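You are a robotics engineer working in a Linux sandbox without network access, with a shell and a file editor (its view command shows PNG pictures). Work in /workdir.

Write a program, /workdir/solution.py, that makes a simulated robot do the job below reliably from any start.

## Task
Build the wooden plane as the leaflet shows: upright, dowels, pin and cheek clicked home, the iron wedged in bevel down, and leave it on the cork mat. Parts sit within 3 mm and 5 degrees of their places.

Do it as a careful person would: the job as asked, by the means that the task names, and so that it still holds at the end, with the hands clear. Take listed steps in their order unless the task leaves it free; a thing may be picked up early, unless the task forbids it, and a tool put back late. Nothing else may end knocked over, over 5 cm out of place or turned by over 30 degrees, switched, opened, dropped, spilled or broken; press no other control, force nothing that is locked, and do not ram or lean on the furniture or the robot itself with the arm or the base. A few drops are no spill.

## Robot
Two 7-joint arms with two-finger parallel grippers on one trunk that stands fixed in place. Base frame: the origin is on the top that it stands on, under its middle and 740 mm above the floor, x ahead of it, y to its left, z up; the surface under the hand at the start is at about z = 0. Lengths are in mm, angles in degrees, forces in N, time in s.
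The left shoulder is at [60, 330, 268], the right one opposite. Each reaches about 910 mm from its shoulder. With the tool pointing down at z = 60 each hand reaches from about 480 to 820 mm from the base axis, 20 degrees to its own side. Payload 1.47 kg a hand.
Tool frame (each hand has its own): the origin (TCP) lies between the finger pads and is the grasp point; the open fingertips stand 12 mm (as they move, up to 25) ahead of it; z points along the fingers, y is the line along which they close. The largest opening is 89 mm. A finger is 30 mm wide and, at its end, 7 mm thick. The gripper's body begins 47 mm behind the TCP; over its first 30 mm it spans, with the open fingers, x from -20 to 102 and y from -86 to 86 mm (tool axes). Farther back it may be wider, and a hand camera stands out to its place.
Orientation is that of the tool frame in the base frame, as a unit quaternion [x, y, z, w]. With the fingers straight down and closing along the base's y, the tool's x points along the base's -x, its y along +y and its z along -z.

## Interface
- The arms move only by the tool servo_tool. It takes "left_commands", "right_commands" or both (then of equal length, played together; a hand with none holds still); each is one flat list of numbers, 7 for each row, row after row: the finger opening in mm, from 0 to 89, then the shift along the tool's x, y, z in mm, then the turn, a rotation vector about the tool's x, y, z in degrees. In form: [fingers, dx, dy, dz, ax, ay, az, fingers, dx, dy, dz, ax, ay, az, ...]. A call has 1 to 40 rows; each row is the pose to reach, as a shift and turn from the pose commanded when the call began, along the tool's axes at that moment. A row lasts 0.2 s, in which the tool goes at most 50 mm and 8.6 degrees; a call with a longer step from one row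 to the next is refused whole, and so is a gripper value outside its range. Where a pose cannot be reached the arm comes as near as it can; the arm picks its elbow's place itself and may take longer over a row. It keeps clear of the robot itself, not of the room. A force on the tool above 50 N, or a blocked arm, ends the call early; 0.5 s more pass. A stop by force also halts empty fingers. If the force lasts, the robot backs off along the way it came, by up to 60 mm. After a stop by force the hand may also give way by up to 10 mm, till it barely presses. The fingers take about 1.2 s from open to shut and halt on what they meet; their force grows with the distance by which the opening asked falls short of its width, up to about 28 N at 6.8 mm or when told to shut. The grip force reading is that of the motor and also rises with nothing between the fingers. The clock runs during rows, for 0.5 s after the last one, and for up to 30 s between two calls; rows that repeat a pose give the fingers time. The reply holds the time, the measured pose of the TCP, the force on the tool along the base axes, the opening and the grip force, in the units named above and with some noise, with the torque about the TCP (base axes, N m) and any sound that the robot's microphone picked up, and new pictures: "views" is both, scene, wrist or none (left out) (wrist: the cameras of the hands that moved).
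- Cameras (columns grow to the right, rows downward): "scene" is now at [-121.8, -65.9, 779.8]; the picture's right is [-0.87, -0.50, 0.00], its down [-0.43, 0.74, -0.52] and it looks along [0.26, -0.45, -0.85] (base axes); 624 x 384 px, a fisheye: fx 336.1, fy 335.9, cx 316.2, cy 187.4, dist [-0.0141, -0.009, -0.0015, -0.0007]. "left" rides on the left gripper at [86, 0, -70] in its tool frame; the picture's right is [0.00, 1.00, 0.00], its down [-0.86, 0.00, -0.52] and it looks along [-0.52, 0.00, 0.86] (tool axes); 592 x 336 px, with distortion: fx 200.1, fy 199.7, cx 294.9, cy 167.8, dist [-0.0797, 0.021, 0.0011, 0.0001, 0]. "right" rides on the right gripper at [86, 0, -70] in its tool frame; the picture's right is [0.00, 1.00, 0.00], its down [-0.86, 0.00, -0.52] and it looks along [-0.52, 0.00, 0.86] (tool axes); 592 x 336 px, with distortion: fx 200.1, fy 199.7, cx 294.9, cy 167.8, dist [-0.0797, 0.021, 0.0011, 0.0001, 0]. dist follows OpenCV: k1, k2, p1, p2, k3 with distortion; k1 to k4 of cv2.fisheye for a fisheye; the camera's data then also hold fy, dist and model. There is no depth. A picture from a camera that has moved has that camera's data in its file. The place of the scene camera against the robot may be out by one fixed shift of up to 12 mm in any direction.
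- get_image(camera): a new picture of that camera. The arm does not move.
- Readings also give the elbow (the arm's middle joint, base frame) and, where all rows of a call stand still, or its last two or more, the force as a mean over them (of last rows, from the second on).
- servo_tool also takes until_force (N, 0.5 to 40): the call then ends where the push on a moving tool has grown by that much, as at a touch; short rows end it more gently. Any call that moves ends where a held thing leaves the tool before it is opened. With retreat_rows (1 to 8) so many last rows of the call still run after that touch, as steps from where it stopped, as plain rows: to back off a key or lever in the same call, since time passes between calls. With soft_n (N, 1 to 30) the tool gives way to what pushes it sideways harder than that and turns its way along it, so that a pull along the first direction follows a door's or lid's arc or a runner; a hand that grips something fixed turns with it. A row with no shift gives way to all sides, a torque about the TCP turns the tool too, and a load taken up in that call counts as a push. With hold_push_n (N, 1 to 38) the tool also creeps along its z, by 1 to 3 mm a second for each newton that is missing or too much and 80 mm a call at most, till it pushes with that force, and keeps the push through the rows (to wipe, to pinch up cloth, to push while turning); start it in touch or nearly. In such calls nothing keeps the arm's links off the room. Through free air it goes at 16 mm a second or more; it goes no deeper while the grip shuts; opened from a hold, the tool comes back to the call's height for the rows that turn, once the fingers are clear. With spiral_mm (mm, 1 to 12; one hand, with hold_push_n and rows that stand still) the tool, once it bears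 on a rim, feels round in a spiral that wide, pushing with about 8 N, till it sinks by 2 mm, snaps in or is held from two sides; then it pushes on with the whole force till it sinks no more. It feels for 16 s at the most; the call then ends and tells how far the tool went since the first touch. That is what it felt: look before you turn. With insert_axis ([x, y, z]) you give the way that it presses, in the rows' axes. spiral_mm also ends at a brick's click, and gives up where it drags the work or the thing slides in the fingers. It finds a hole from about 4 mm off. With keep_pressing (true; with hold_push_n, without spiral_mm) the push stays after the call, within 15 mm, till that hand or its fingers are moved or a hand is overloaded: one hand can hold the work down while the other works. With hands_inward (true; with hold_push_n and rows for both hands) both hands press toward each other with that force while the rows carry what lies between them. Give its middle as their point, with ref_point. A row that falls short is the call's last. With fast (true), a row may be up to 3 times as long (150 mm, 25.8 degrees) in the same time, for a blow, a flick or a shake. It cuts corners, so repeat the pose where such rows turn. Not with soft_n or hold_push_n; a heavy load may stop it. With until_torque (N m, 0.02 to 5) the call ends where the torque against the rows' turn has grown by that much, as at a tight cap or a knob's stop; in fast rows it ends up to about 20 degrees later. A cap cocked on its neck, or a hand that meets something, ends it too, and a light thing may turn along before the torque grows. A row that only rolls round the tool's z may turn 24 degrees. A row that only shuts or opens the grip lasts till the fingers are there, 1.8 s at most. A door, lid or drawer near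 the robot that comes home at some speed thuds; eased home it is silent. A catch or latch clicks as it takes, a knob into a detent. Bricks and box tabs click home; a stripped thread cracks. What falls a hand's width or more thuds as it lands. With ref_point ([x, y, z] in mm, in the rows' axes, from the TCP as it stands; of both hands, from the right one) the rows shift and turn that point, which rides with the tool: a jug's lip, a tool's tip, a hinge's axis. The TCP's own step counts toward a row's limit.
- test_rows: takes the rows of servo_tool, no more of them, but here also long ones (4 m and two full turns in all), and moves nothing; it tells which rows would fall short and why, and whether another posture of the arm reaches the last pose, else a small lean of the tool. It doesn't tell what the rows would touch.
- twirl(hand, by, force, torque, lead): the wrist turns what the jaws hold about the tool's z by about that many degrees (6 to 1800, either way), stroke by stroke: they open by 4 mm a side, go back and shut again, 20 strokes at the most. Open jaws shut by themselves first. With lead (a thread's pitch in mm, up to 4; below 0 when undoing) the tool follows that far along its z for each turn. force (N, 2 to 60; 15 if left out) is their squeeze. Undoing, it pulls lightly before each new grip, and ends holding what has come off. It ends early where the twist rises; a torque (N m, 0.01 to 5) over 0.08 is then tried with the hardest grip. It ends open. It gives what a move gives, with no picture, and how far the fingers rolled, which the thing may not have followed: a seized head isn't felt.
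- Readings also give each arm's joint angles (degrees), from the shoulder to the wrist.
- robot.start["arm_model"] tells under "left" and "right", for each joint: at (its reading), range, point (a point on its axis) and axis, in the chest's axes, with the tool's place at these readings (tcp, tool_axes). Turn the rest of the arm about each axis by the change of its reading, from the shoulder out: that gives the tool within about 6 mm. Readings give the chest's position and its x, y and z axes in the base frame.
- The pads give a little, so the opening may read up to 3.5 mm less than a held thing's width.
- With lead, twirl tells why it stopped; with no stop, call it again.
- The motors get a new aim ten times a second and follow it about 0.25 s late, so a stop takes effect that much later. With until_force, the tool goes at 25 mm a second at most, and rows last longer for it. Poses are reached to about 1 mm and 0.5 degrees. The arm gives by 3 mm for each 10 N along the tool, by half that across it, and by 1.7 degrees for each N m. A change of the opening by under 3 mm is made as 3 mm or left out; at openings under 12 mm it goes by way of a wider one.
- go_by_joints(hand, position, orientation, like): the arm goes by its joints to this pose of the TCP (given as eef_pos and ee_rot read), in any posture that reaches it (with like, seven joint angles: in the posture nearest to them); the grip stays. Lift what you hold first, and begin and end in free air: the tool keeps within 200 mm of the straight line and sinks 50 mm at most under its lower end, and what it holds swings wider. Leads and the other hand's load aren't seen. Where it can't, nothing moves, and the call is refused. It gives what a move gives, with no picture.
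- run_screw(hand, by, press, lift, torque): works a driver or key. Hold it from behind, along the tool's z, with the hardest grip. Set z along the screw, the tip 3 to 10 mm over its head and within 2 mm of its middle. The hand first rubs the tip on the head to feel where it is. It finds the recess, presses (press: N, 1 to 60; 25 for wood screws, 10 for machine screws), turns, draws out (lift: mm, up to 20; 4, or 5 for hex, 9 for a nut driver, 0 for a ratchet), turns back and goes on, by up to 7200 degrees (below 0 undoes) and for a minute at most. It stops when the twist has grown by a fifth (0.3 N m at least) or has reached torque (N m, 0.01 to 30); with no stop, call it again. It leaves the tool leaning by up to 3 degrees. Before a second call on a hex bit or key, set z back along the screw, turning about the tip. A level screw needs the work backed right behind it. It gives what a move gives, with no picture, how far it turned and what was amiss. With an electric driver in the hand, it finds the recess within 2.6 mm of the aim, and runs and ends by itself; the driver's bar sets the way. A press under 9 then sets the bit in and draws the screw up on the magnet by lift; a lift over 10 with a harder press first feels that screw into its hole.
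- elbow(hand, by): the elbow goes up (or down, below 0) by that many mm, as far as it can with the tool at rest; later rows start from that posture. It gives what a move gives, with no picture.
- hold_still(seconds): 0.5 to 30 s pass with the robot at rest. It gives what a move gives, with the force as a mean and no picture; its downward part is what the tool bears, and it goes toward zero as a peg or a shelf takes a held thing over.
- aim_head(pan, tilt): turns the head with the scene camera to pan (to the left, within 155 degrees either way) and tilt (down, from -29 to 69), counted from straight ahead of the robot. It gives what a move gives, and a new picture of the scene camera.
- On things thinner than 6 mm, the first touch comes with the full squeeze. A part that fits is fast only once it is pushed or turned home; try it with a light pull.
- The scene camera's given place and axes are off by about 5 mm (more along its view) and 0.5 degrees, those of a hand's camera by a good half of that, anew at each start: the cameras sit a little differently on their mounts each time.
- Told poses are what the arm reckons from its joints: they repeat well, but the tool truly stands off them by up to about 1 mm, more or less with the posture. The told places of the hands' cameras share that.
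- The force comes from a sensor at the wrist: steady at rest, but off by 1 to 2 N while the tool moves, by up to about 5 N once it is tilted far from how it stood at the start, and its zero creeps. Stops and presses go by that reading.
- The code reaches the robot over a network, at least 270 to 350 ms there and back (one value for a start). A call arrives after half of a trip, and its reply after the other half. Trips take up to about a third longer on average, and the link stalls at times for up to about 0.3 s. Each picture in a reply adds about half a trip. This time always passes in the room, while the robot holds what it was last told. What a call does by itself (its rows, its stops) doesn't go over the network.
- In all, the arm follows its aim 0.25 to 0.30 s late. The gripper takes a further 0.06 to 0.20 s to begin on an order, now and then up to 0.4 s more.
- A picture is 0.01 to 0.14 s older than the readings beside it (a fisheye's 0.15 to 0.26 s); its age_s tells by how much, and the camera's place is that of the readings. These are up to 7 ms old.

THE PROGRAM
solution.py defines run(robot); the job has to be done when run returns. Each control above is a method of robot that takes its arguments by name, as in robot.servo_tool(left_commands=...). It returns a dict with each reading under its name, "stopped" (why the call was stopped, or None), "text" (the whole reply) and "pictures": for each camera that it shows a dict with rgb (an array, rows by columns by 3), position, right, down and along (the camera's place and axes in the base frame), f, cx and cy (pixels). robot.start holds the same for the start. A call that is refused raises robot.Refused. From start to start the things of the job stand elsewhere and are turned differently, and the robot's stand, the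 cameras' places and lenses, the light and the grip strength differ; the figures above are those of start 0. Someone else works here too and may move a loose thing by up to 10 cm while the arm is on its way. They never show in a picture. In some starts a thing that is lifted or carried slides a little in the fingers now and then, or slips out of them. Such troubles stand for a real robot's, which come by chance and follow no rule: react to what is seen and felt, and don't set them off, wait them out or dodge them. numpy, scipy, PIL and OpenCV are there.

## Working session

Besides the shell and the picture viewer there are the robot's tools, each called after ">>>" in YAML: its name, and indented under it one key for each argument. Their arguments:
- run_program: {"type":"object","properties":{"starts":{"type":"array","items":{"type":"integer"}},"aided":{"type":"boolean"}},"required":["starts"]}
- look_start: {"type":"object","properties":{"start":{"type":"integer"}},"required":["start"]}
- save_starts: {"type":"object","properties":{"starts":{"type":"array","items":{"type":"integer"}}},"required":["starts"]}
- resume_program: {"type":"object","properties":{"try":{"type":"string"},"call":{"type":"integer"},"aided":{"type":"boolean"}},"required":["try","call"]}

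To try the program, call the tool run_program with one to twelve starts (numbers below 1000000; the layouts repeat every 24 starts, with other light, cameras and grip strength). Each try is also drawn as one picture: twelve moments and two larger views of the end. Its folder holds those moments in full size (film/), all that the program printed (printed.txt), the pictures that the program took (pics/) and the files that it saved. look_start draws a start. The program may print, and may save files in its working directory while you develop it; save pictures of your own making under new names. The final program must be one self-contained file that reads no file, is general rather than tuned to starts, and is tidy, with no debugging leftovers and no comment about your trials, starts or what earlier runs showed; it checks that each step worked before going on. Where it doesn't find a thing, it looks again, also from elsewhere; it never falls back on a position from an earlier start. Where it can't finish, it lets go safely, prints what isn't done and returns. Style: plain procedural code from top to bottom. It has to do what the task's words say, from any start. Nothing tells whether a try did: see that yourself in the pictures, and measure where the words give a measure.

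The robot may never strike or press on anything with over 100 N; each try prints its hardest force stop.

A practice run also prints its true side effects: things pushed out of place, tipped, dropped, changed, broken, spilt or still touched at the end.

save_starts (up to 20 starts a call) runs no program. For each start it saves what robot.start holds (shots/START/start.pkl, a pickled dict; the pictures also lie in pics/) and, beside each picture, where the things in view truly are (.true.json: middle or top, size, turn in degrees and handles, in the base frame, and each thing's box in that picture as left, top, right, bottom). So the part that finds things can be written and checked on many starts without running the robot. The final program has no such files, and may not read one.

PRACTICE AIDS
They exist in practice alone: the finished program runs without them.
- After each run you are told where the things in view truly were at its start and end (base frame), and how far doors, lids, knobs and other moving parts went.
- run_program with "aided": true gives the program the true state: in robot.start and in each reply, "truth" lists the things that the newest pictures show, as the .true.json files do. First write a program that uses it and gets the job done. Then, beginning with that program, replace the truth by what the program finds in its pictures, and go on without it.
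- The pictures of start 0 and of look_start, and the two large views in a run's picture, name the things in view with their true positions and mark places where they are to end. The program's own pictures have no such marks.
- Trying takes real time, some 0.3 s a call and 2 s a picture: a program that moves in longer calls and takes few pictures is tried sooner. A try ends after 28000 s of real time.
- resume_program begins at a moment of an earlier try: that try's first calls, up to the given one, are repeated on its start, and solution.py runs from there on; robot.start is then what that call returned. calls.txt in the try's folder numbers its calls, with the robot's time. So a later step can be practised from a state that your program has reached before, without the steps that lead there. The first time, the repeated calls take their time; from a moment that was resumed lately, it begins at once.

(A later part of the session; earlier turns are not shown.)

```bash
cd /workdir; cat src/60_steps*; cat dev/final.sh
```

```text
# ---------------------------------------------------------------- handling parts

UP = np.array([0.0, 0.0, 1.0])
PECKS = [(x, y, 0.0) for x, y in [(0, 0), *ring(1.4, 6), *ring(2.7, 12)]]


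def pinch(x, y, height, yaw, lean, width):
    """The grip whose fingertips stand at x, y of a part's frame, with their lower corners at height."""
    tips = shift(x, y, height + 15 * abs(np.sin(np.radians(lean))))
    return tips @ down(yaw, lean) @ shift(0, 0, -tip_ahead(width))


def edge_grips(places, height):
    """Grips across a wooden part's sole and top, each given as (x, yaw, lean)."""
    return [pinch(x, 26, height, yaw, lean, 52) for x, yaw, lean in places]


def grasp(pose, grip, width, corners, play=16):
    """Comes down on a part and shuts the fingers on it; gives the grip as it came out."""
    state["opening"], across = width + play, (pose @ grip)[:3, 1]
    move(shift(*55 * unit(UP - across * across[2])) @ pose @ grip)
    if feel(pose @ grip, 8) and state["tool"][2, 3] > (pose @ grip)[2, 3] + 3:
        raise Setback("the fingers met something on their way down")
    set_fingers(max(width - 12, 0))
    if abs(state["width"] - width) > 2.5:
        raise Setback("the fingers did not close on the part")
    x, _, z = (inverse(pose @ grip) @ state["tool"])[:3, 3]
    grip = grip @ shift(x, 0, z)
    state["held"] = {"grip": grip, "width": width, "corners": apply(inverse(grip), corners), "source": state["aim"]}
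    return grip


def release(hover):
    """Takes the push off the tool, opens the fingers and draws back to a hover."""
    if state["width"] > state["opening"] + 3:
        state["let go"] = state["tool"]
    state["held"] = None
    follow([state["tool"]], rest=2)
    set_fingers(min(state["width"] + 16, 89))
    clear = shift(*(hover[:3, 3] - state["aim"][:3, 3]) * 0.4) @ state["aim"]
    glide(between(state["aim"], clear, 8) + between(clear, hover))


def feed(seat, back, mouth, offsets):
    """Feeds the held part toward its seat, from back, till it is past the mouth; gives the seat that took it."""
    if feel(shift(*back * (mouth + 5)) @ seat, 5):
        raise Setback("the part has slid in the fingers")
    for offset in offsets:
        place = shift(*offset) @ seat
        move(shift(*back * (mouth + 5)) @ place, 4)
        for force, least in ((5, 0.9), (10, 2.5)):
            touched = feel(shift(*back * (mouth - 4.5)) @ place, force, 1)
            depth = mouth - (state["tool"][:3, 3] - place[:3, 3]) @ back
            log("   feed", np.array(offset), "depth %.1f" % depth)
            if not touched or depth > 2.5:
                return place
            if depth < -2.5:
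                raise Setback("the part has slid in the fingers")
            if depth < least:
                break
    move(shift(*back * (mouth + 5)) @ seat, 4)
    raise Setback("the part did not find its way in")


def clear_hand():
    """Lays a held part down where it was taken, and raises the open hand."""
    if state["held"]:
        source, lowest = state["held"]["source"], apply(state["aim"], state["held"]["corners"])[:, 2].min()
        glide(between(state["aim"], raised(state["aim"], max(state["clear height"] - lowest, 5)), 10))
        travel(raised(source, 85))
        move(raised(source, 30))
        feel(raised(source, -4), 5)
    release(raised(state["tool"], np.clip(150 - state["tool"][2, 3], 10, 100)))


def prod(point, direction, tool, force, depth):
    """Pushes with the shut fingertips on a point, along a direction; tool gives their orientation."""
    def at(ahead):
        return shift(*(point + direction * ahead - tool[:3, 3])) @ tool @ shift(0, 0, -tip_ahead(0))

    state["opening"] = 0
    travel(raised(at(-25), 30), at(0))
    move(at(-12), 10)
    feel(at(depth), force, 1)
    move(at(-25), 10)
    move(raised(at(-25), 50))


# ---------------------------------------------------------------- picking up what has fallen

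# The middle of a part's grips, other places for them along its x, and the fingertips' heights over that middle.
HOLDS = {"heel": ((-50, 26, 20), (0, -10), (3, 10)), "toe": ((62, 26, 20), (0,), (3, 10)),
         "walnut": ((0, 26, 4.5), (0, 25, -25, 50, -50), (-7, -3.5)), "iron": ((0, 0, 2), (0, -25, 25, -45), (-5, -1.5)),
         "wedge": ((-15, 0, 7), (0, -15), (-6, -2))}


def untried(tools):
    return [tool for tool in tools if all(max(apart(tool, other)) > 10 for other in state["tried"])]


def pick_up(pose, choices, corners, targets=(None,)):
    """Lifts a loose part by the first of the choices, as (width, tool poses), that the arm reaches; gives the grip."""
    height = state["clear height"] + 13
    for target, (width, tools) in itertools.product(targets, choices):
        state["opening"] = width + 14
        grip = hover_over(pose, [inverse(pose) @ tool for tool in untried(tools)], target, height)
        if grip is not None:
            state["tried"].append(pose @ grip)
            grip = grasp(pose, grip, width, corners, 14)
            move(raised(pose @ grip, height), 10)
            return grip
    return None


def set_down(choices, back, up):
    """Sets the held part down with the first of the choices of tool poses that the arm reaches, and draws back."""
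    for tools in choices:
        tool = hover_over(np.eye(4), tools, None, state["clear height"] + 5)
        if tool is not None:
            move(raised(tool, 20), 10)
            feel(raised(tool, -6), 3, 2)
            release(raised(state["tool"] @ shift(0, 0, -back), up))
            move(raised(state["aim"], 66 - up))
            return
    raise Setback("there is no room to set the fallen part down")


def rod_grips(rod, radius, tops):
    """Choices of free tool poses on a fallen rod; the first ones let it be stood up at once."""
    def grips(alongs, yaws, leans, width):
        tools = [flat(*apply(rod, [0, 0, ROD / 2 + along]), yaw_of(rod @ turn(y=-90)) + yaw)
                 @ pinch(ahead, 0, -radius - 1, 0, lean, width)
                 for (lean, ahead), along, yaw in itertools.product(leans, alongs, yaws)]
        return free_of(tops, tools, width + 14)

    lies, standing = rod[2, 2] < 0.2, [(20, 0), (13, 0)]
    tools = grips((16, 9), [180], standing, 2 * radius) + (grips((-16, -9), [0], standing, 2 * radius) if lies else [])
    others = [(0, 0), (0, 10), (0, -10), (20, 11), (-20, -11), (35, 11), (-35, -11)]
    return [(2 * radius, [tool for tool in tools if awkwardness(tool, 24) < 25]),
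            (2 * radius, grips((0, 15, -15), (0, 180), others, 2 * radius)),
            (ROD, grips([0], (90, -90), others, ROD) if lies else [])]


def stand_rod(number):
    """Finds a rod that has left the fingers, stands it on the cherry cheek if it has fallen, and gives its place."""
    corners = rod_solid(number)[1]
    radius, body, tops = corners[:, 0].max(), state["at"]["body"], tops_of_things()
    stands = [body @ flat(x, 38, 9, yaw) for x in (-48, 34) for yaw in range(0, 360, 20)]
    lying = shift(-ROD / 2, 0, radius) @ turn(y=90)
    beds = [body @ flat(14, y, 9, yaw) @ lying for y in (34, 42) for yaw in (0, 180)]
    beds += [state["at"]["mat"] @ flat(30, y, MAT_TOP, yaw) @ lying for y in (-85, 85) for yaw in range(0, 360, 45)]
    sockets = [body @ shift(*HOLES[number], 0), state["at"]["block"] @ shift(SLOTS[number], 0, 0)]
    for _ in range(4):
        rod = seek(rod_in, number, [0, 0, ROD / 2], [state["let go"], *sockets], 110)
        if rod is None:
            raise Setback("the rod that left the fingers was not found")
        if rod[2, 2] > 0.95:
            place = apply(rod, [0, 0, ROD / 2])[:2]
            return shift(*place, tops[np.linalg.norm(tops[:, :2] - place, axis=1) < 2.5, 2].max(initial=11) - 5)
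        grip = pick_up(rod, rod_grips(rod, radius, tops), corners)
        if grip is None:
            raise Setback("there is no room for the fingers at the fallen rod")
        if rod[2, 2] < 0.2 and grip[2, 0] < 0:
            grip = turn(x=180) @ shift(0, 0, -ROD) @ grip
        set_down((free_of(tops, [place @ grip for place in places], state["width"] + 16) for places in (stands, beds)), 30, 65)
    raise Setback("the fallen rod does not stay on its end")


def frame_across(point, across):
    """The frame at a point whose y is this direction, with its z as near to up as that allows."""
    frame, up = shift(*point), unit(UP - across * across[2])
    frame[:3, :3] = np.array([np.cross(across, up), across, up]).T
    return frame


def part_grips(name, pose, tops):
    """Choices of free tool poses across a fallen part's y or z, whichever lies more level first."""
    (x, y, z), alongs, heights = HOLDS[name]
    corners, choices = shape_of(name)[0][0][1], []
    for axis in sorted((1, 2), key=lambda axis: abs(pose[2, axis]) - 0.1 * axis):
        width, tools = 15 if (name, axis) == ("wedge", 2) else np.ptp(corners[:, axis]), []
        leans = (0, -18, 18, -35, 35, -50, 50) if abs(pose[2, axis]) < 0.75 else ()
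        for lean, along, yaw in itertools.product(leans, alongs, (0, 180)):
            frame = frame_across(apply(pose, [x + along, y, z]), pose[:3, axis])
            tools += free_of(tops, [frame @ pinch(0, 0, height, yaw, lean, width) for height in heights], width + 14, 15)[:1]
        choices.append((width, tools))
    return choices


def landings(name, part, grip, tops):
    """Free tool poses that set a held part down, turned as given, on the table where the heel block lay."""
    part = shift(*-apply(part, HOLDS[name][0])) @ part
    height = -apply(part, shape_of(name)[0][0][1])[:, 2].min()
    spots = np.vstack([polar(62, 240, 0)[:2, 3] + ring(radius, count) for radius, count in ((0, 1), (40, 6))])
    tools = [flat(*spot, height, yaw) @ part @ grip for spot in spots for yaw in range(0, 360, 30)]
    return free_of(tops, [tool for tool in tools if room_at(apply(tool, [WRIST]))[0] > 100], state["width"] + 16, 5)


def retrieve(name, seat, grips, width):
    """Lays a part that has left the fingers face up and clear; gives the grips that suit it, none if it is on its seat."""
    site, middle, tops = state["sites"][name], shift(*HOLDS[name][0]), tops_of_things(name)
    for _ in range(5):
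        pose = seek(tumbled_pose, name, middle[:3, 3], [state["let go"], site @ middle, seat @ middle], 190)
        if pose is None:
            return grips
        if all(np.less(apart(pose @ middle, seat @ middle), (6, 8))):
            return []
        level = pose[2, 2] > 0.999 and abs(laid(name, pose)[2, 3] - pose[2, 3]) < 5
        if level:
            pose = state["at"][name] = laid(name, pose)
            if max(apart(pose @ middle, site @ middle)) < 15:
                return grips
            easy = [grip for grip in grips if free_of(tops, [pose @ grip], width + 16) and awkwardness(pose @ grip, 68) < 40]
            if easy and (name in WOOD or pose[2, 3] > REST_TOP - 1):
                return easy
        homes = [site] if name not in ("heel", "toe") and pose[2, 2] > 0.7 else []
        grip = pick_up(pose, part_grips(name, pose, tops), shape_of(name)[0][0][1], homes + [None])
        if grip is None and level:
            return grips
        if grip is None:
            raise Setback("there is no room for the fingers at the fallen part")
        axis = 1 if abs(grip[1, 1]) > 0.7 else 2
        if axis == 1 and pose[2, 2] > 0:
            set_down([[home @ grip for home in homes], landings(name, np.eye(4), grip, tops)], 0, 65)
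        else:
            tipped = turn(x=56) @ inverse(frame_across(pose[:3, 3], pose[:3, axis])) @ pose
            set_down([landings(name, tipped, grip, tops)], 55, 0)
    raise Setback("the fallen part does not come to lie face up")


# ---------------------------------------------------------------- the leaflet's steps

def bring(name, grips, width, target, corners):
    """Carries a thing low over the mat to the target, where the arm can work on it."""
    for _ in range(4):
        pose, grip = locate(name, grips, target, 70 if name == "upright" else 100)
        distance, angle = apart(pose, target)
        if distance < 5 and angle < 3:
            return
        grip = grasp(pose, grip, width, corners)
        move(raised(pose @ grip, 8), 4)
        move(raised(target @ grip, 6), 10)
        feel(raised(target @ grip, -3), 5, 1)
        release(raised(target @ grip, 80))
        state["at"][name] = target
    raise Setback("it does not stay where it is set down")


def lay_body(name="body", slack=20):
    """Lays the cherry cheek, with all that is on it, where the arm can work on all of it."""
    site = state["at"]["mat"] @ flat(68, 0, MAT_TOP, -90)
    distance, angle = apart(state["at"][name], site)
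    if name == "cherry" or distance > slack or angle > 10:
        places = [(side * x, yaw + side * skew, lean) for x, skew in ((50, 0), (60, 0), (60, 12))
                  for lean in (-15, -25, -35, -45) for side, yaw in ((1, 0), (-1, 180))]
        bring(name, edge_grips(places, 1.5), 52, site, wood_solid("cherry")[1])
    state["at"]["body"] = state["at"][name]


def end_miss(picture, end):
    """How far the held rod's chamfered end is seen off this point along the fingers' width, as a level shift."""
    toward, misses = unit((picture["told"][:3, 3] - end) * [1, 1, 0]), np.arange(-11, 14, 0.2)
    tints = sample(picture["tint"], project(picture, end + (2.7 + misses[:, None]) * toward))
    rod, beyond = np.median(tints[:20], 0), np.median(tints[-20:], 0)
    miss = misses[np.cumsum((tints - (rod + beyond) / 2) @ (rod - beyond)).argmax()]
    return toward * miss * (np.linalg.norm(rod - beyond) > 0.15)


def reach_rod(number, hold):
    """Hovers over a rod that stands in its slot, or that has been stood up after a fall; gives the tool pose on it."""
    radius = rod_solid(number)[1][:, 0].max()
    if state["tries"] == 0 or state["tries"] % 2:
        block, grip = locate("block", [flat(SLOTS[number], 0, 8, yaw) @ hold for yaw in (0, 180)], height=75)
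        if state["tries"] == 0 or hole_centre(look(), block @ shift(SLOTS[number], 0, 24), radius + 0.5) is None:
            return block @ grip
    locate("body", [shift(*HOLES[number], 3) @ hold], height=75)
    place = stand_rod(number)
    tools = [place @ turn(z=yaw) @ hold for yaw in range(0, 360, 30)]
    tool = hover_over(np.eye(4), untried(free_of(tops_of_things(), tools, 2 * radius + 16)), None, 75)
    if tool is None:
        raise Setback("the rod stands out of the hand's reach")
    state["tried"].append(tool)
    return tool


def fit_rod(number):
    """Takes a dowel or the pin from its slot in the block and clicks it into its hole in the cherry cheek."""
    lay_body()
    state["in block"].discard(number)
    name, corners = rod_solid(number)
    in_cheek, hold = shift(*HOLES[number], 3), shift(0, 0, ROD) @ down(0, -15 if number < 2 else 15)
    tool = reach_rod(number, hold)
    grip = grasp(tool @ inverse(hold), hold, np.ptp(corners[:, 0]), corners)
    move(raised(tool, 78), 10)
    body, _ = locate("body", [in_cheek @ grip], height=75)
    beside = body @ shift(0, 10, 6) @ in_cheek @ grip
    move(raised(beside, 16), 15)
    if not feel(raised(beside, -14), 3, 2):
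        raise Setback("the rod's end did not meet the cheek")
    log("   probe %.1f" % (state["tool"][2, 3] - beside[2, 3]))
    length = state["tool"][2, 3] - beside[2, 3]
    move(raised(state["aim"], 5), 5)
    miss = end_miss(look(), raised(state["tool"] @ inverse(grip), -length)[:3, 3])
    log("   end miss", miss); watch()
    seat = shift(*(length * UP - miss)) @ body @ in_cheek @ grip
    move(raised(seat, 11), 5)
    state["heard"] = ""
    seat = feed(seat, UP, 6, PECKS)
    for force in (24, 32):
        if "snap" not in state["heard"]:
            feel(raised(seat, -force * 0.42), force - max(state["force"][2], 0), 1)
    if "snap" not in state["heard"]:
        raise Setback("no click was heard")
    state["built"].append((name, apply(in_cheek, corners)))
    release(raised(seat, 75))


def lower_wood(name, grips):
    """Slides a block or the walnut cheek down over the rods; the cheek is pressed till it clicks."""
    lay_body()
    part = WOOD[name]
    mouth = 58 - part["seat"]
    _, grip = locate(name, grips, raised(state["at"]["body"], part["seat"]))
    body, _ = locate("body", [raised(grip, part["seat"])])
    source, grip = locate(name, grips, raised(body, part["seat"]))
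    grip = grasp(source, grip, 52, wood_solid(name)[1])
    state["sites"].setdefault(name, source)
    move(raised(source @ grip, 80), 15)
    seat = raised(body, part["seat"]) @ grip
    if not travel(raised(seat, mouth + 18), seat):
        raise Setback("the arm did not get over the body")
    look(); watch()
    state["heard"] = ""
    seat = feed(seat, UP, mouth, PECKS)
    held, state["held"] = state["held"], None
    if name == "walnut":
        feel(raised(seat, -14), 30, 1)
    else:
        feel(raised(seat, -4), 8)
    log("   seat %.1f" % (state["tool"][2, 3] - seat[2, 3]))
    if "snap" not in state["heard"] and state["tool"][2, 3] - seat[2, 3] > mouth - 3 and state["width"] > 48:
        state["held"] = held
        raise Setback("it did not come down on its seat")
    release(raised(seat, 100))
    in_view, alike = share(look(), name, apply(body, inner_points(part["outline"], part["seat"] + part["thick"])))
    log("   CHECK", name, "%.2f %.2f" % (in_view, alike)); watch()
    if alike < 0.5 and "snap" not in state["heard"]:
        raise Setback("it is not seen on the body")


def fit_wood(name, places):
    """Puts a block or the walnut cheek on the body, unless it has slipped onto its seat."""
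    grips = edge_grips(places, 1.5 if name == "walnut" else 20)
    if name in state["sites"]:
        grips = retrieve(name, raised(state["at"]["body"], WOOD[name]["seat"]), grips, 52)
    if grips:
        lower_wood(name, grips)
    state["built"].append(wood_solid(name, WOOD[name]["seat"]))


def press_walnut():
    """Presses on the walnut cheek if it has not clicked yet."""
    for x in (0, -45, 55):
        if "snap" not in state["heard"]:
            body = state["at"]["body"]
            prod(apply(body, [x, 22, 58]), -UP, body @ down(180, 0), 35, 16)
    if "snap" not in state["heard"]:
        raise Setback("no click was heard")


def roll_over():
    """Rolls the body over the edge of its sole with the shut fingertips, which stroke up its top as they push."""
    def pushing(angle, gap):
        _, y, z = apply(turn(x=angle), [0, 52, 49])
        return pinch(3, y + gap, z - 8, 180, -25, 0)

    locate("body", [pushing(0, -26)], height=85)
    lay_body(slack=12)
    body, _ = locate("body", [pushing(0, -26)], height=85)
    set_fingers(0)
    move(raised(body @ pushing(0, 18), 35))
    if feel(body @ pushing(0, 18), 6):
        raise Setback("the fingers met something on their way down")
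    follow([body @ pushing(angle, np.interp(angle, (0, 30), (16, 8))) for angle in np.linspace(0, 55, 19)], until_force=10)
    move(raised(state["aim"], 60))
    set_fingers(89)
    upright = spot(look(), "upright", body @ shift(0, -33, 0))
    if upright is None:
        raise Setback("the body did not roll onto its sole")
    state["at"]["upright"] = upright


def set_upright():
    grips = [shift(x, 0, 42) @ down(180, -35) for x in (-20, -35, -50, -65)]
    bring("upright", grips, 58, state["at"]["mat"] @ flat(86, 0, MAT_TOP, -90), prism(rectangle(95, 29), 0, 52))


def drive_home(name, bed, grip):
    """Pushes the held iron down to the mat, or the held wedge in till it is tight or has reached its place."""
    if name == "iron":
        feel(bed @ shift(0, 0, -0.5) @ grip, 5, 1)
        return
    for depth in np.arange((inverse(bed) @ state["aim"] @ inverse(grip))[0, 3] + 1.25, 16, 1.25):
        follow([bed @ shift(depth, 0, -0.2 - 0.2 * depth) @ grip])
        sunk = (bed @ grip)[2, 3] - state["tool"][2, 3]
        log("   drive %.1f sunk %.1f F %.1f" % (depth, sunk, np.linalg.norm(state["force"])))
        if sunk > 1.5 or np.linalg.norm(state["force"]) > 26:
            return


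def on_bed(name, bed):
    """The pose of a blade whose thick end is seen on the bed, or None."""
    picture, (thick_end, thin_end) = look(), (BLADES[name][side * BLADES[name][:, 0] > 0] for side in (-1, 1))
    butt = [(name, np.vstack([thick_end, 0.65 * thick_end + 0.35 * thin_end]))]
    seen, fitting = max((fit_outline([picture], butt, bed @ shift(x, 0, 0)) for x in (0, -10, -20, -30)), key=lambda fit: fit[1])
    log("   CHECK", name, (inverse(bed) @ seen)[:3, 3], "%.2f" % fitting); watch()
    return seen if fitting > 0.5 and abs((inverse(bed) @ seen)[1, 3]) < 5 and apart(bed, seen)[1] < 8 else None


def feed_blade(name, grips, bed):
    """Takes a blade from its rest and feeds it down the bed into the throat; gives the bed as felt, and the grip."""
    mouth, near = (71.5, -18) if name == "iron" else (56.3, -4)
    source, grip = locate(name, grips, bed, 80)
    if name == "iron" and source[2, 3] < REST_TOP - 1:
        grip = raised(grip, 4)
    grip = grasp(source, grip, 38, BLADES[name])
    state["sites"].setdefault(name, source)
    move(raised(source @ grip, 10), 4)
    move(raised(source @ grip, 105), 15)
    back, across = -bed[:3, 0], bed[:3, 1]
    seat = bed @ shift(0, 0, 1.8) @ grip
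    if not travel(raised(shift(*back * (mouth + 8)) @ seat, 45), seat):
        raise Setback("the arm did not get over the body")
    move(shift(*back * (mouth + 8)) @ seat, 10)
    look(); watch()
    place = feed(seat, back, mouth - 3, [across * side for side in (0, 1.2, -1.2, 2.4, -2.4)])
    bed = shift(*(place[:3, 3] - seat[:3, 3])) @ bed
    state["held"], state["clear height"] = None, 102.0
    feel(bed @ shift(near, 0, 1.2) @ grip, 8, 2)
    return bed, grip


def fit_blade(name):
    """Slides the iron down the bed to the sole, or drives the wedge in between the iron and the pin."""
    if name == "iron":
        in_body = BED @ shift(-58, 0, 0)
        grips = [pinch(-45, 0, -3.5, 180, -15, 38), pinch(-53, 0, -3, 0, 0, 38), pinch(-53, 0, -5, 0, -15, 38)]
    else:
        in_body = BED @ shift(-55.7, 0, 4)
        grips = [pinch(-30, 0, 1, yaw, lean, 38) for yaw, lean in ((180, -15), (0, 0), (0, -15), (0, 10))]
    bed, seen = locate("upright", [shift(-20, 0, 42) @ down(180, -35)], height=90)[0] @ in_body, None
    if name in state["sites"]:
        grip = hover_over(bed, grips, None, 80)
        if grip is None:
            raise Setback("the arm did not get over the body")
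        seen = on_bed(name, bed)
        if seen is None:
            grips = retrieve(name, bed, grips, 38)
            seen = None if grips else bed
    for _ in range(3):
        if seen is None:
            bed, grip = feed_blade(name, grips, bed)
        else:
            grip = grasp(seen, grip, 38, BLADES[name])
            state["held"], state["clear height"] = None, 102.0
        drive_home(name, bed, grip)
        release(raised(state["tool"] @ shift(0, 0, -30), 40))
        seen = on_bed(name, bed)
        if seen is None:
            raise Setback("it is not seen in the body")
        if (inverse(bed) @ seen)[0, 3] > -4:
            state["built"].append((name, apply(inverse(STAND) @ in_body, BLADES[name])))
            return
    raise Setback("it does not go home")


def raise_hands():
    """Brings both hands up and clear of the leaflet, and the left one out of the way."""
    over = shift(state["left"][0, 3] - 40, state["left"][1, 3], 380) @ down()
    poses = between(state["left"], over, 40) + between(over, shift(330, 220, 420) @ down(), 40)
    if take_in(state["robot"].servo_tool(left_commands=rows_for(poses, state["left"], 89.0)))["stopped"]:
        raise Setback("the left hand was stopped")
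    x, y, z = state["tool"][:3, 3]
    move(shift(min(x, 370), y, max(z, 360 if x > 300 else 300)) @ down())


def look_around():
    find_surroundings()
    calibrate()
    find_surroundings()
    survey((80, 45, -45, -85))


STEPS = [
    ("raise the hands", raise_hands),
    ("look around", look_around),
    ("lay out the cherry cheek", lay_body, "cherry"),
    ("click in the first dowel", fit_rod, 0),
    ("click in the second dowel", fit_rod, 1),
    ("click in the third dowel", fit_rod, 2),
    ("click in the fourth dowel", fit_rod, 3),
    ("click in the pin", fit_rod, 4),
    ("fit the heel block", fit_wood, "heel", [(-50, yaw, lean) for yaw in (0, 180) for lean in (10, -10, 25, -25)]),
    ("fit the toe block", fit_wood, "toe", [(62, yaw, lean) for yaw in (0, 180) for lean in (10, -10, 25, -25)]),
    ("put on the walnut cheek", fit_wood, "walnut",
     [(-10, 180, -15), (-30, 180, -15), (-30, 180, -5), (0, 180, 0), (15, 180, 15), (30, 180, 10), (10, 180, 25)]),
    ("click the walnut cheek home", press_walnut),
    ("roll the body upright", roll_over),
    ("set the body square on the mat", set_upright),
    ("put in the iron", fit_blade, "iron"),
    ("drive in the wedge", fit_blade, "wedge"),
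]
#!/bin/bash
cd /workdir
cat src/[0-9]*.py | grep -v -E '^\s*(log\(|look\(\); watch\(\)|watch(_all)?\(\))' > solution.py
python -c "import ast;ast.parse(open('/workdir/solution.py').read())"
grep -n -E 'log\(|watch|truth' solution.py | grep -v np.log
wc -l solution.py
```

```bash
cd /workdir; cat src/10_base* src/90_run*; cat dev/wedges.py; cat dev/build.sh
```

```text
"""Builds the wooden plane with the right arm and its hand camera.

Lengths are in mm, angles in degrees, forces in N; poses are 4 x 4 matrices.
A wooden part's frame has x toward the toe, y up from the sole and z across the plane,
from the cherry cheek toward the walnut one, with z = 0 on the face that the part lies on.
The frames of the iron and the wedge lie in the middle of their undersides, with x toward the thin end.
The upright body's frame lies in the middle of its sole, with x toward the toe and z up.
"""
import itertools

import cv2
import numpy as np
from scipy.optimize import least_squares, minimize
from scipy.spatial import ConvexHull
from scipy.spatial.transform import Rotation

COLUMN = np.array([60.0, -330.0])
SHOULDER = np.array([60.0, -330.0, 268.0])
WRIST = np.array([0.0, 0.0, -247.0])
CAMERA = np.array([86.0, 0.0, -70.0])
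MAST = [((-50, -28, 0), (76, 28, 120)), ((-40, -25, 120), (35, 25, 400))]
WALL_Y = -730.0
LEAFLET_HALF, LEAFLET_DEPTH, LEAFLET_HEIGHT = 210.0, 96.5, 265.0
MAT_TOP, REST_TOP, ROD = 4.0, 16.0, 55.0
HOLES = np.array([[76, 30], [54, 14], [-26, 16], [-72, 24], [6.9, 35]], float)
SLOTS = [68, 34, -34, -68, 0]
HEEL_END = [(-67, 52), (-87, 44), (-95, 24), (-95, 0)]
TOE_END = [(95, 0), (95, 30), (89, 45), (73, 52)]
WOOD = {
    "cherry": {"outline": HEEL_END + TOE_END, "thick": 9, "seat": 0, "holes": [0, 1, 2, 3, 4]},
    "heel": {"outline": HEEL_END + [(20, 0), (-32, 52)], "thick": 40, "seat": 9, "holes": [2, 3]},
    "toe": {"outline": TOE_END + [(51, 52), (28, 3), (28, 0)], "thick": 40, "seat": 9, "holes": [0, 1]},
    "walnut": {"outline": HEEL_END + TOE_END, "thick": 9, "seat": 49, "holes": [0, 1, 2, 3, 4]},
}
# ln(red / green) and ln(green / blue), counted from those of the blue table.
TINTS = {"cherry": (0.62, 0.58), "walnut": (0.445, 0.38), "heel": (0.40, 0.49), "toe": (0.40, 0.49),
         "block": (0.305, 0.465), "dowel": (0.265, 0.355), "iron": (0.18, 0.17), "leaflet": (0.18, 0.17),
         "cork": (0.46, 0.66)}

state = {}


class Setback(Exception):
    """What spoilt one try at a step."""


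# ---------------------------------------------------------------- geometry

def shift(x, y, z):
    pose = np.eye(4)
    pose[:3, 3] = x, y, z
    return pose


def turn(x=0.0, y=0.0, z=0.0):
    """The turn by this rotation vector."""
    pose = np.eye(4)
    pose[:3, :3] = cv2.Rodrigues(np.radians(np.array([x, y, z], float)))[0]
    return pose


def flat(x, y, z, yaw):
    return shift(x, y, z) @ turn(z=yaw)


def down(yaw=0.0, lean=0.0):
    """Fingers down with the camera looking toward yaw; a positive lean tips them that way."""
    return turn(z=yaw) @ turn(y=180.0 - lean)


def polar(bearing, radius, height, yaw=0.0, lean=0.0):
    """A tool pose counted from the arm's column; at yaw 0 the camera looks toward the column."""
    return flat(*COLUMN, height, bearing) @ shift(radius, 0, 0) @ down(180 + yaw, lean)


def inverse(pose):
    return np.linalg.inv(pose)


def apply(pose, points):
    return np.asarray(points, float) @ pose[:3, :3].T + pose[:3, 3]


def rotation_vector(pose):
    return Rotation.from_matrix(pose[:3, :3]).as_rotvec(degrees=True)


def yaw_of(pose):
    return float(np.degrees(np.arctan2(pose[1, 0], pose[0, 0])))


def wrap(angle):
    return (angle + 180.0) % 360.0 - 180.0


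def apart(first, second):
    """The distance and the angle between two poses."""
    return (float(np.linalg.norm(first[:3, 3] - second[:3, 3])),
            float(np.linalg.norm(rotation_vector(inverse(first) @ second))))


def raised(pose, height):
    return shift(0, 0, height) @ pose


def unit(vector):
    return np.asarray(vector, float) / np.linalg.norm(vector)


def prism(outline, low, high):
    return np.array([(x, y, z) for z in (low, high) for x, y in outline], float)


def rectangle(half_x, half_y):
    return [(-half_x, -half_y), (half_x, -half_y), (half_x, half_y), (-half_x, half_y)]


def ring(radius, count):
    angles = np.linspace(0, 2 * np.pi, count, endpoint=False)
    return radius * np.c_[np.cos(angles), np.sin(angles)]


def tip_ahead(width):
    """How far the fingertips stand ahead of the TCP at this opening."""
    return float(np.sqrt(55.0 ** 2 - (width / 2 - 9.0) ** 2) - 30.5)


# ---------------------------------------------------------------- the arm's model

def joint_chain(angles):
    """The tool's pose, and a point and the axis of each joint, at these joint angles."""
    model = state["model"]
    carried, points, axes = shift(*state["chest"]), [], []
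    for point, axis, reading, angle in zip(model["point"], model["axis"], model["at"], angles):
        point, axis = np.array(point), unit(axis)
        points.append(apply(carried, point))
        axes.append(carried[:3, :3] @ axis)
        carried = carried @ shift(*point) @ turn(*(axis * (angle - reading))) @ shift(*-point)
    tool = shift(*model["tcp"])
    tool[:3, :3] = Rotation.from_matrix(np.array(model["tool_axes"]).T).as_matrix()
    return carried @ tool, np.array(points), np.array(axes)


def solve_joints(pose, swivel):
    """Joint angles for a pose with the third joint at swivel, or None."""
    wrist = apply(pose, WRIST)[:2] - COLUMN
    angles = np.array([np.degrees(np.arctan2(wrist[1], wrist[0])), -20, 0, 145, 0, 55, 0], float)
    tool, _, axes = joint_chain(angles)
    angles[6] = rotation_vector(pose @ inverse(tool)) @ axes[6]
    for _ in range(80):
        angles[2] += np.clip(swivel - angles[2], -6, 6)
        tool, points, axes = joint_chain(angles)
        error = np.r_[pose[:3, 3] - tool[:3, 3], 200 * np.radians(rotation_vector(pose @ inverse(tool)))]
        if np.linalg.norm(error) < 0.2 and abs(angles[2] - swivel) < 1e-6:
            return np.r_[wrap(angles[:3]), angles[3], wrap(angles[4:])]
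        jacobian = np.vstack([np.cross(axes, tool[:3, 3] - points).T, 200 * axes.T])
        jacobian[:, 2] = 0
        step = np.degrees(jacobian.T @ np.linalg.solve(jacobian @ jacobian.T + 25 * np.eye(6), error))
        angles += step * min(1.0, 15 / (np.abs(step).max() + 1e-9))
    return None


def posture_for(poses):
    """The strain of the posture that stays farthest off the joints' ends at these poses, and its first angles."""
    low = np.array([-165, -70, -165, 20, -120, 12, -155])
    high = np.array([165, 70, 165, 174, 120, 150, 155])
    best, least = None, np.inf
    for swivel in (0, 35, -35, 70, -70):
        strain, solutions = 0.04 * abs(swivel), []
        for pose in poses:
            angles = solve_joints(pose, swivel) if strain < least else None
            if angles is None:
                strain = np.inf
                break
            over = np.maximum(low - angles, 0) + np.maximum(angles - high, 0)
            strain += over @ [1, 0.2, 1, 1, 0.2, 0.2, 0.5] + 0.003 * abs(angles[6]) + 5 * max(angles[3] - 180, 0)
            solutions.append(angles)
        if strain < least:
            best, least = solutions[0], strain
    return least, best


def hand_corners(opening):
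    """Points in the tool's frame that span the fingers, the camera and the wrist."""
    finger, knuckle = opening / 2 + 8, opening / 2 + 42
    corners = [(x, y, z) for x in (-18, 18) for y, z in ((finger, tip_ahead(opening)), (knuckle, -47), (knuckle, -77))]
    corners += [(x, 33, z) for x in (-33, 33) for z in (-150, -295)]
    corners += [(102, 25, -47), (105, 25, -100), (47, 0, -295), (-47, 0, -295)]
    return np.array([(x, side * y, z) for x, y, z in corners for side in (-1, 1)])


def room_at(points):
    """How far each of the points stays from the wall, the column, the mast and the leaflet."""
    room = np.minimum(points[:, 1] - WALL_Y, np.linalg.norm(points[:, :2] - COLUMN, axis=1) - 45)
    for low, high in MAST:
        room = np.minimum(room, np.maximum(np.subtract(low, points), np.subtract(points, high)).max(1))
    if "leaflet" in state["at"]:
        x, y, z = apply(inverse(state["at"]["leaflet"]), points).T
        room = np.minimum(room, np.max([z * LEAFLET_DEPTH / LEAFLET_HEIGHT - y, np.abs(x) - LEAFLET_HALF,
                                        z - LEAFLET_HEIGHT], axis=0))
    return room


def awkwardness(pose, opening):
    """How near a tool pose brings the arm to its joints' ends, to its own column and to the room."""
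    off_column = np.linalg.norm(apply(pose, hand_corners(89))[:, :2] - COLUMN, axis=1).min()
    return (posture_for([pose])[0] + 2 * max(10 - room_at(apply(pose, hand_corners(opening))).min(), 0)
            + 2 * max(72 - off_column, 0))


def grip_costs(grips, places, opening):
    """For each grip, a tool pose in a part's frame, how awkward it is with the part at these places."""
    return np.array([0.3 * rank + sum(awkwardness(place @ grip, opening) for place in places)
                     for rank, grip in enumerate(grips)])


def between(start, end, step=30.0, step_turn=6.0):
    """Evenly spaced poses on the straight way from start to end."""
    distance, angle = apart(start, end)
    count = int(max(1, np.ceil(distance / step), np.ceil(angle / step_turn)))
    change = inverse(start) @ end
    return [start @ shift(*(change[:3, 3] * k / count)) @ turn(*(rotation_vector(change) * k / count))
            for k in range(1, count + 1)]


def curve(start, end, lift, outward, level):
    """Poses on a curve round the arm's column; its middle is lifted, bowed outward and levelled as told."""
    ends = []
    for pose in (start, end):
        x, y = pose[:2, 3] - COLUMN
        bearing, yaw = np.degrees(np.arctan2(y, x)), np.degrees(np.arctan2(-pose[0, 1], pose[1, 1]))
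        tilt = rotation_vector(inverse(down(yaw)) @ pose)
        ends.append(np.array([bearing, np.hypot(x, y), pose[2, 3], wrap(yaw - bearing - 180), *tilt]))
    ends[0][3] = wrap(ends[0][3] + state["roll"]) - state["roll"]
    poses = []
    for along in np.linspace(0, 1, 25):
        bearing, radius, height, yaw, *tilt = ends[0] + (ends[1] - ends[0]) * along
        bow = min(1.0, 1.3 * np.sin(np.pi * along))
        poses.append(polar(bearing, radius + outward * bow, height + lift * bow, yaw)
                     @ turn(*(np.array(tilt) * (1 - level * bow))))
    return poses


def way(start, end):
    """Rows from one hover to another that keep the hand and its load clear, and the arm from folding up."""
    corners = np.vstack([hand_corners(state["opening"])] + ([state["held"]["corners"]] if state["held"] else []))

    def trouble(bows):
        cost = 0.1 * bows[0] + 0.1 * abs(bows[1]) + 5 * bows[2]
        for pose in curve(start, end, *bows):
            points = apply(pose, corners)
            cost += 3 * max(15 - room_at(points).min(), 0) + max(state["clear height"] - points[:, 2].min(), 0)
            cost += max(230 - np.linalg.norm(apply(pose, WRIST) - SHOULDER), 0)
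        return cost

    poses = [start]
    for pose in curve(start, end, *min(itertools.product((0, 40, 90), (0, -30, 30), (0, 1)), key=trouble)):
        distance, angle = apart(poses[-1], pose)
        if distance > 15 or angle > 3:
            poses += between(poses[-1], pose, 40, 8)
    return poses[1:] + between(poses[-1], end)


# ---------------------------------------------------------------- moving

def measured(reply, hand="right"):
    pose = shift(*reply[hand + "_eef_pos"])
    pose[:3, :3] = Rotation.from_quat(reply[hand + "_ee_rot"]).as_matrix()
    return pose


def take_in(reply):
    state["tool"] = state["aim"] = measured(reply)
    state["left"] = measured(reply, "left")
    state["width"], state["force"] = reply["right_width"], np.array(reply["right_wrist_force"])
    state["roll"] = reply["right_joint angles"][6]
    state["heard"] += str(reply.get("heard") or "")
    return reply


def rows_for(poses, start, opening):
    rows = []
    for pose in poses:
        change = inverse(start) @ pose
        rows += [opening, *change[:3, 3], *rotation_vector(change)]
    return [float(value) for value in rows]


def follow(poses, rest=1, **options):
    """Plays the poses as rows, repeats the last one rest times, and tells why it stopped early, if it did."""
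    poses = list(poses) + [poses[-1]] * rest
    while True:
        start, part, poses = state["aim"], poses[:40], poses[40:]
        rows = rows_for(part, start, state["opening"])
        stopped = take_in(state["robot"].servo_tool(right_commands=rows, **options))["stopped"] or ""
        if "row's line" in stopped:
            line = [pose for a, b in zip([start] + part, part) for pose in between(a, b, 0.25)]
            state["aim"] = min(line, key=lambda pose: np.linalg.norm(pose[:3, 3] - state["tool"][:3, 3]))
        elif not stopped:
            state["aim"] = part[-1]
        if state["held"] and ("left the tool" in stopped or state["width"] < state["held"]["width"] - 4):
            state["let go"], state["held"] = state["tool"], None
            log("   DROPPED", state["tool"][:3, 3])
            raise Setback("the part slipped out of the fingers")
        if stopped or not poses:
            return stopped


def glide(poses):
    """Follows poses through free air and tells whether the last one was reached."""
    for _ in range(2):
        stopped = follow(poses)
        distance, angle = apart(poses[-1], state["tool"])
        if not stopped and distance < 2 and angle < 2:
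            return True
        state["aim"] = state["tool"]
        if stopped or distance > 15:
            break
        poses = between(state["aim"], poses[-1])
    return False


def move(pose, step=30.0):
    if not glide(between(state["aim"], pose, step)):
        raise Setback("the hand was kept from a pose")


def feel(pose, force, step=3.0):
    """Goes straight toward a pose and tells whether the push grew by force on the way."""
    return bool(follow(between(state["aim"], pose, step, step), rest=2, until_force=force))


def set_fingers(opening):
    state["opening"] = opening
    follow([state["aim"]], rest=2)


def reach_of(*poses):
    """Whether the arm reaches the poses "now", only "in another posture", or "not at all"."""
    text = state["robot"].test_rows(right_commands=rows_for(poses, state["aim"], state["opening"]))["text"]
    return "now" if "fall short" not in text else "not at all" if "no clear posture" in text else "in another posture"


def take_posture(pose, *later):
    """Goes by the joints to a pose, in a posture that suits the later poses too; tells whether it got there."""
    like = posture_for([pose, *later])[1]
    if like is not None:
        try:
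            take_in(state["robot"].go_by_joints(
                hand="right", position=[float(v) for v in pose[:3, 3]],
                orientation=[float(v) for v in Rotation.from_matrix(pose[:3, :3]).as_quat()],
                like=[float(v) for v in like]))
        except state["robot"].Refused:
            pass
    return apart(pose, state["tool"])[0] < 60 and glide(between(state["aim"], pose))


def travel(pose, *later):
    """Goes from one hover to another; tells whether it got there with the later poses in reach."""
    if glide(way(state["aim"], pose)):
        reach = reach_of(*later) if later else "now"
        if reach != "in another posture":
            return reach == "now"
    return take_posture(pose, *later) and (not later or reach_of(*later) == "now")


def carry_out(title, action, *arguments):
    """Tries a step till it has worked, and tells whether it has."""
    state["tried"] = []
    for state["tries"] in range(8):
        try:
            if state["tries"]:
                clear_hand()
            action(*arguments)
            return True
        except (Setback, state["robot"].Refused) as trouble:
            print(f"Could not {title}: {trouble}.")
    return False


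def withdraw():
    """Lays down what is still held and takes the hand away from the work."""
    clear_hand()
    set_fingers(89)
    travel(polar(0, 210, 220, 0, -10))


def note_start(robot):
    state.clear()
    state.update({"robot": robot, "model": robot.start["arm_model"]["right"], "opening": 89.0, "heard": "",
                  "chest": np.array(robot.start["chest position"], float), "mount": np.zeros(6), "at": {},
                  "sites": {}, "held": None, "clear height": 72.0, "in block": set(range(5)), "built": [wood_solid("cherry")]})
    state["let go"] = measured(take_in(robot.start))


def run(robot):
    note_start(robot)
    left_to_do = list(STEPS)
    while left_to_do and carry_out(*left_to_do[0]):
        left_to_do.pop(0)
    carry_out("take the hand away", withdraw)
    print("Not done: " + "; ".join(step[0] for step in left_to_do) + "." if left_to_do else "The plane is built.")
import glob,re,sys,numpy as np,pickle
rows=[]
for f in sum((sorted(glob.glob('runs/%s_*/log.txt'%p)) for p in sys.argv[1:]),[]):
    t=open(f).read()
    if 'STEP 14' not in t or 'DONE' not in t: continue
    t=t.split('STEP 14')[1]
    D=[tuple(map(float,m)) for m in re.findall(r'drive (\S+) sunk (\S+) F (\S+)',t)]
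    c=re.findall(r'CHECK wedge \[\s*(\S+)',t)
    p=pickle.load(open(sorted(glob.glob(f[:-8]+'/p[0-9]*.pkl'))[-1],'rb'))
    T={x['name']:x for x in p['truth'] or [] if 'centre' in x}
    if 'plane wedge' not in T: continue
    b=(np.array(T['cherry plane cheek']['centre'])+T['walnut plane cheek']['centre'])/2
    w=np.array(T['plane wedge']['centre'])-b; i=np.array(T['thick plane iron']['centre'])-b
    rows.append((D[-1][2],'%s along %.1f  w %s i %s check %s  '%(f.split('/')[1][-12:],-((w[1]-12.85)+(w[2]+30-49.9))/2**.5,w[1:],i[1:],c[-1]) +' '.join('%.1f:%d'%d[1:] for d in D[-7:])))
for r in sorted(rows): print(r[1])
#!/bin/bash
# build.sh [state.pkl] [extra.py]
cd /workdir
cat src/[0-9]*.py dev/hook.py > solution.py
if [ -n "$1" ] && [ "$1" != "-" ]; then python -c "import zlib,base64;print('BLOB='+repr(base64.b64encode(zlib.compress(open('$1','rb').read())).decode()))" >> solution.py; fi
if [ -n "$2" ]; then cat $2 >> solution.py; fi
python -c "import ast;ast.parse(open('/workdir/solution.py').read())"
```

```bash
cd /workdir; python dev/wedges.py 050 051 052 053 054 2>&1 | cut -c1-200
```

```text
054_start134 along -1.6  w [14. 21.] i [20. 16.] check 2.13  -2.9:3 -1.6:4 -1.1:4 -0.0:4 1.3:5 1.8:7
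054_start138 along 0.9  w [12.5 19. ] i [20.5 17. ] check 3.97  -2.6:3 -2.2:5 -0.7:4 -0.2:3 0.7:5 1.4:6 2.3:10
054_start141 along -0.5  w [13.5 20. ] i [19.5 16. ] check 4.35  -2.4:3 -2.1:3 -0.9:4 0.1:5 0.6:7 1.0:8 1.6:12
054_start142 along 1.9  w [11.5 18.5] i [20.5 16.5] check 4.21  -1.9:5 -1.3:5 -0.8:7 0.0:8 0.7:12 1.1:13 1.6:17
054_start139 along 0.9  w [12.5 19. ] i [20.5 17. ] check 5.32  -1.5:4 -0.4:4 0.3:4 0.8:8 1.2:8 1.4:13 1.5:17
054_start143 along -0.2  w [13. 20.] i [20. 17.] check 3.34  -0.4:3 0.1:6 0.3:8 0.4:13 0.5:17 0.5:21 0.6:26
051_start4 along -1.6  w [14. 21.] i [20. 16.] check 3.26  -0.6:6 0.4:10 0.8:11 1.1:16 1.0:18 1.1:22 1.2:26
052_start11 along -0.2  w [13. 20.] i [20. 17.] check 4.53  -0.3:6 -0.0:9 0.8:11 0.9:13 1.1:18 1.2:22 1.3:26
054_start137 along -0.2  w [13. 20.] i [20. 17.] check 3.84  -0.6:5 0.3:6 0.5:9 0.6:14 0.8:18 0.8:22 0.9:27
054_start132 along -0.2  w [13. 20.] i [21. 17.] check 4.59  0.5:6 0.7:8 0.9:11 1.1:16 1.1:20 1.2:24 1.2:27
054_start140 along -1.6  w [14. 21.] i [20. 16.] check 1.52  0.0:5 0.2:8 0.2:12 0.3:16 0.3:20 0.4:23 0.1:27
051_start0 along -0.2  w [13. 20.] i [20. 17.] check 4.96  0.5:4 0.9:8 1.2:13 1.3:16 1.4:20 1.4:24 1.5:28
054_start136 along -0.5  w [13.5 20. ] i [20.5 17. ] check 3.6  -0.0:6 0.5:10 0.5:11 0.6:15 0.6:20 0.7:25 0.7:29
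054_start135 along 0.9  w [12.5 19. ] i [20.5 17. ] check 3.4  1.0:5 1.2:8 1.3:12 1.4:17 1.4:21 1.5:25 1.5:29
054_start133 along -0.5  w [13.5 20. ] i [20.5 17. ] check 3.55  -0.3:7 0.2:9 0.6:12 0.8:18 0.8:19 0.9:23 0.9:31
```

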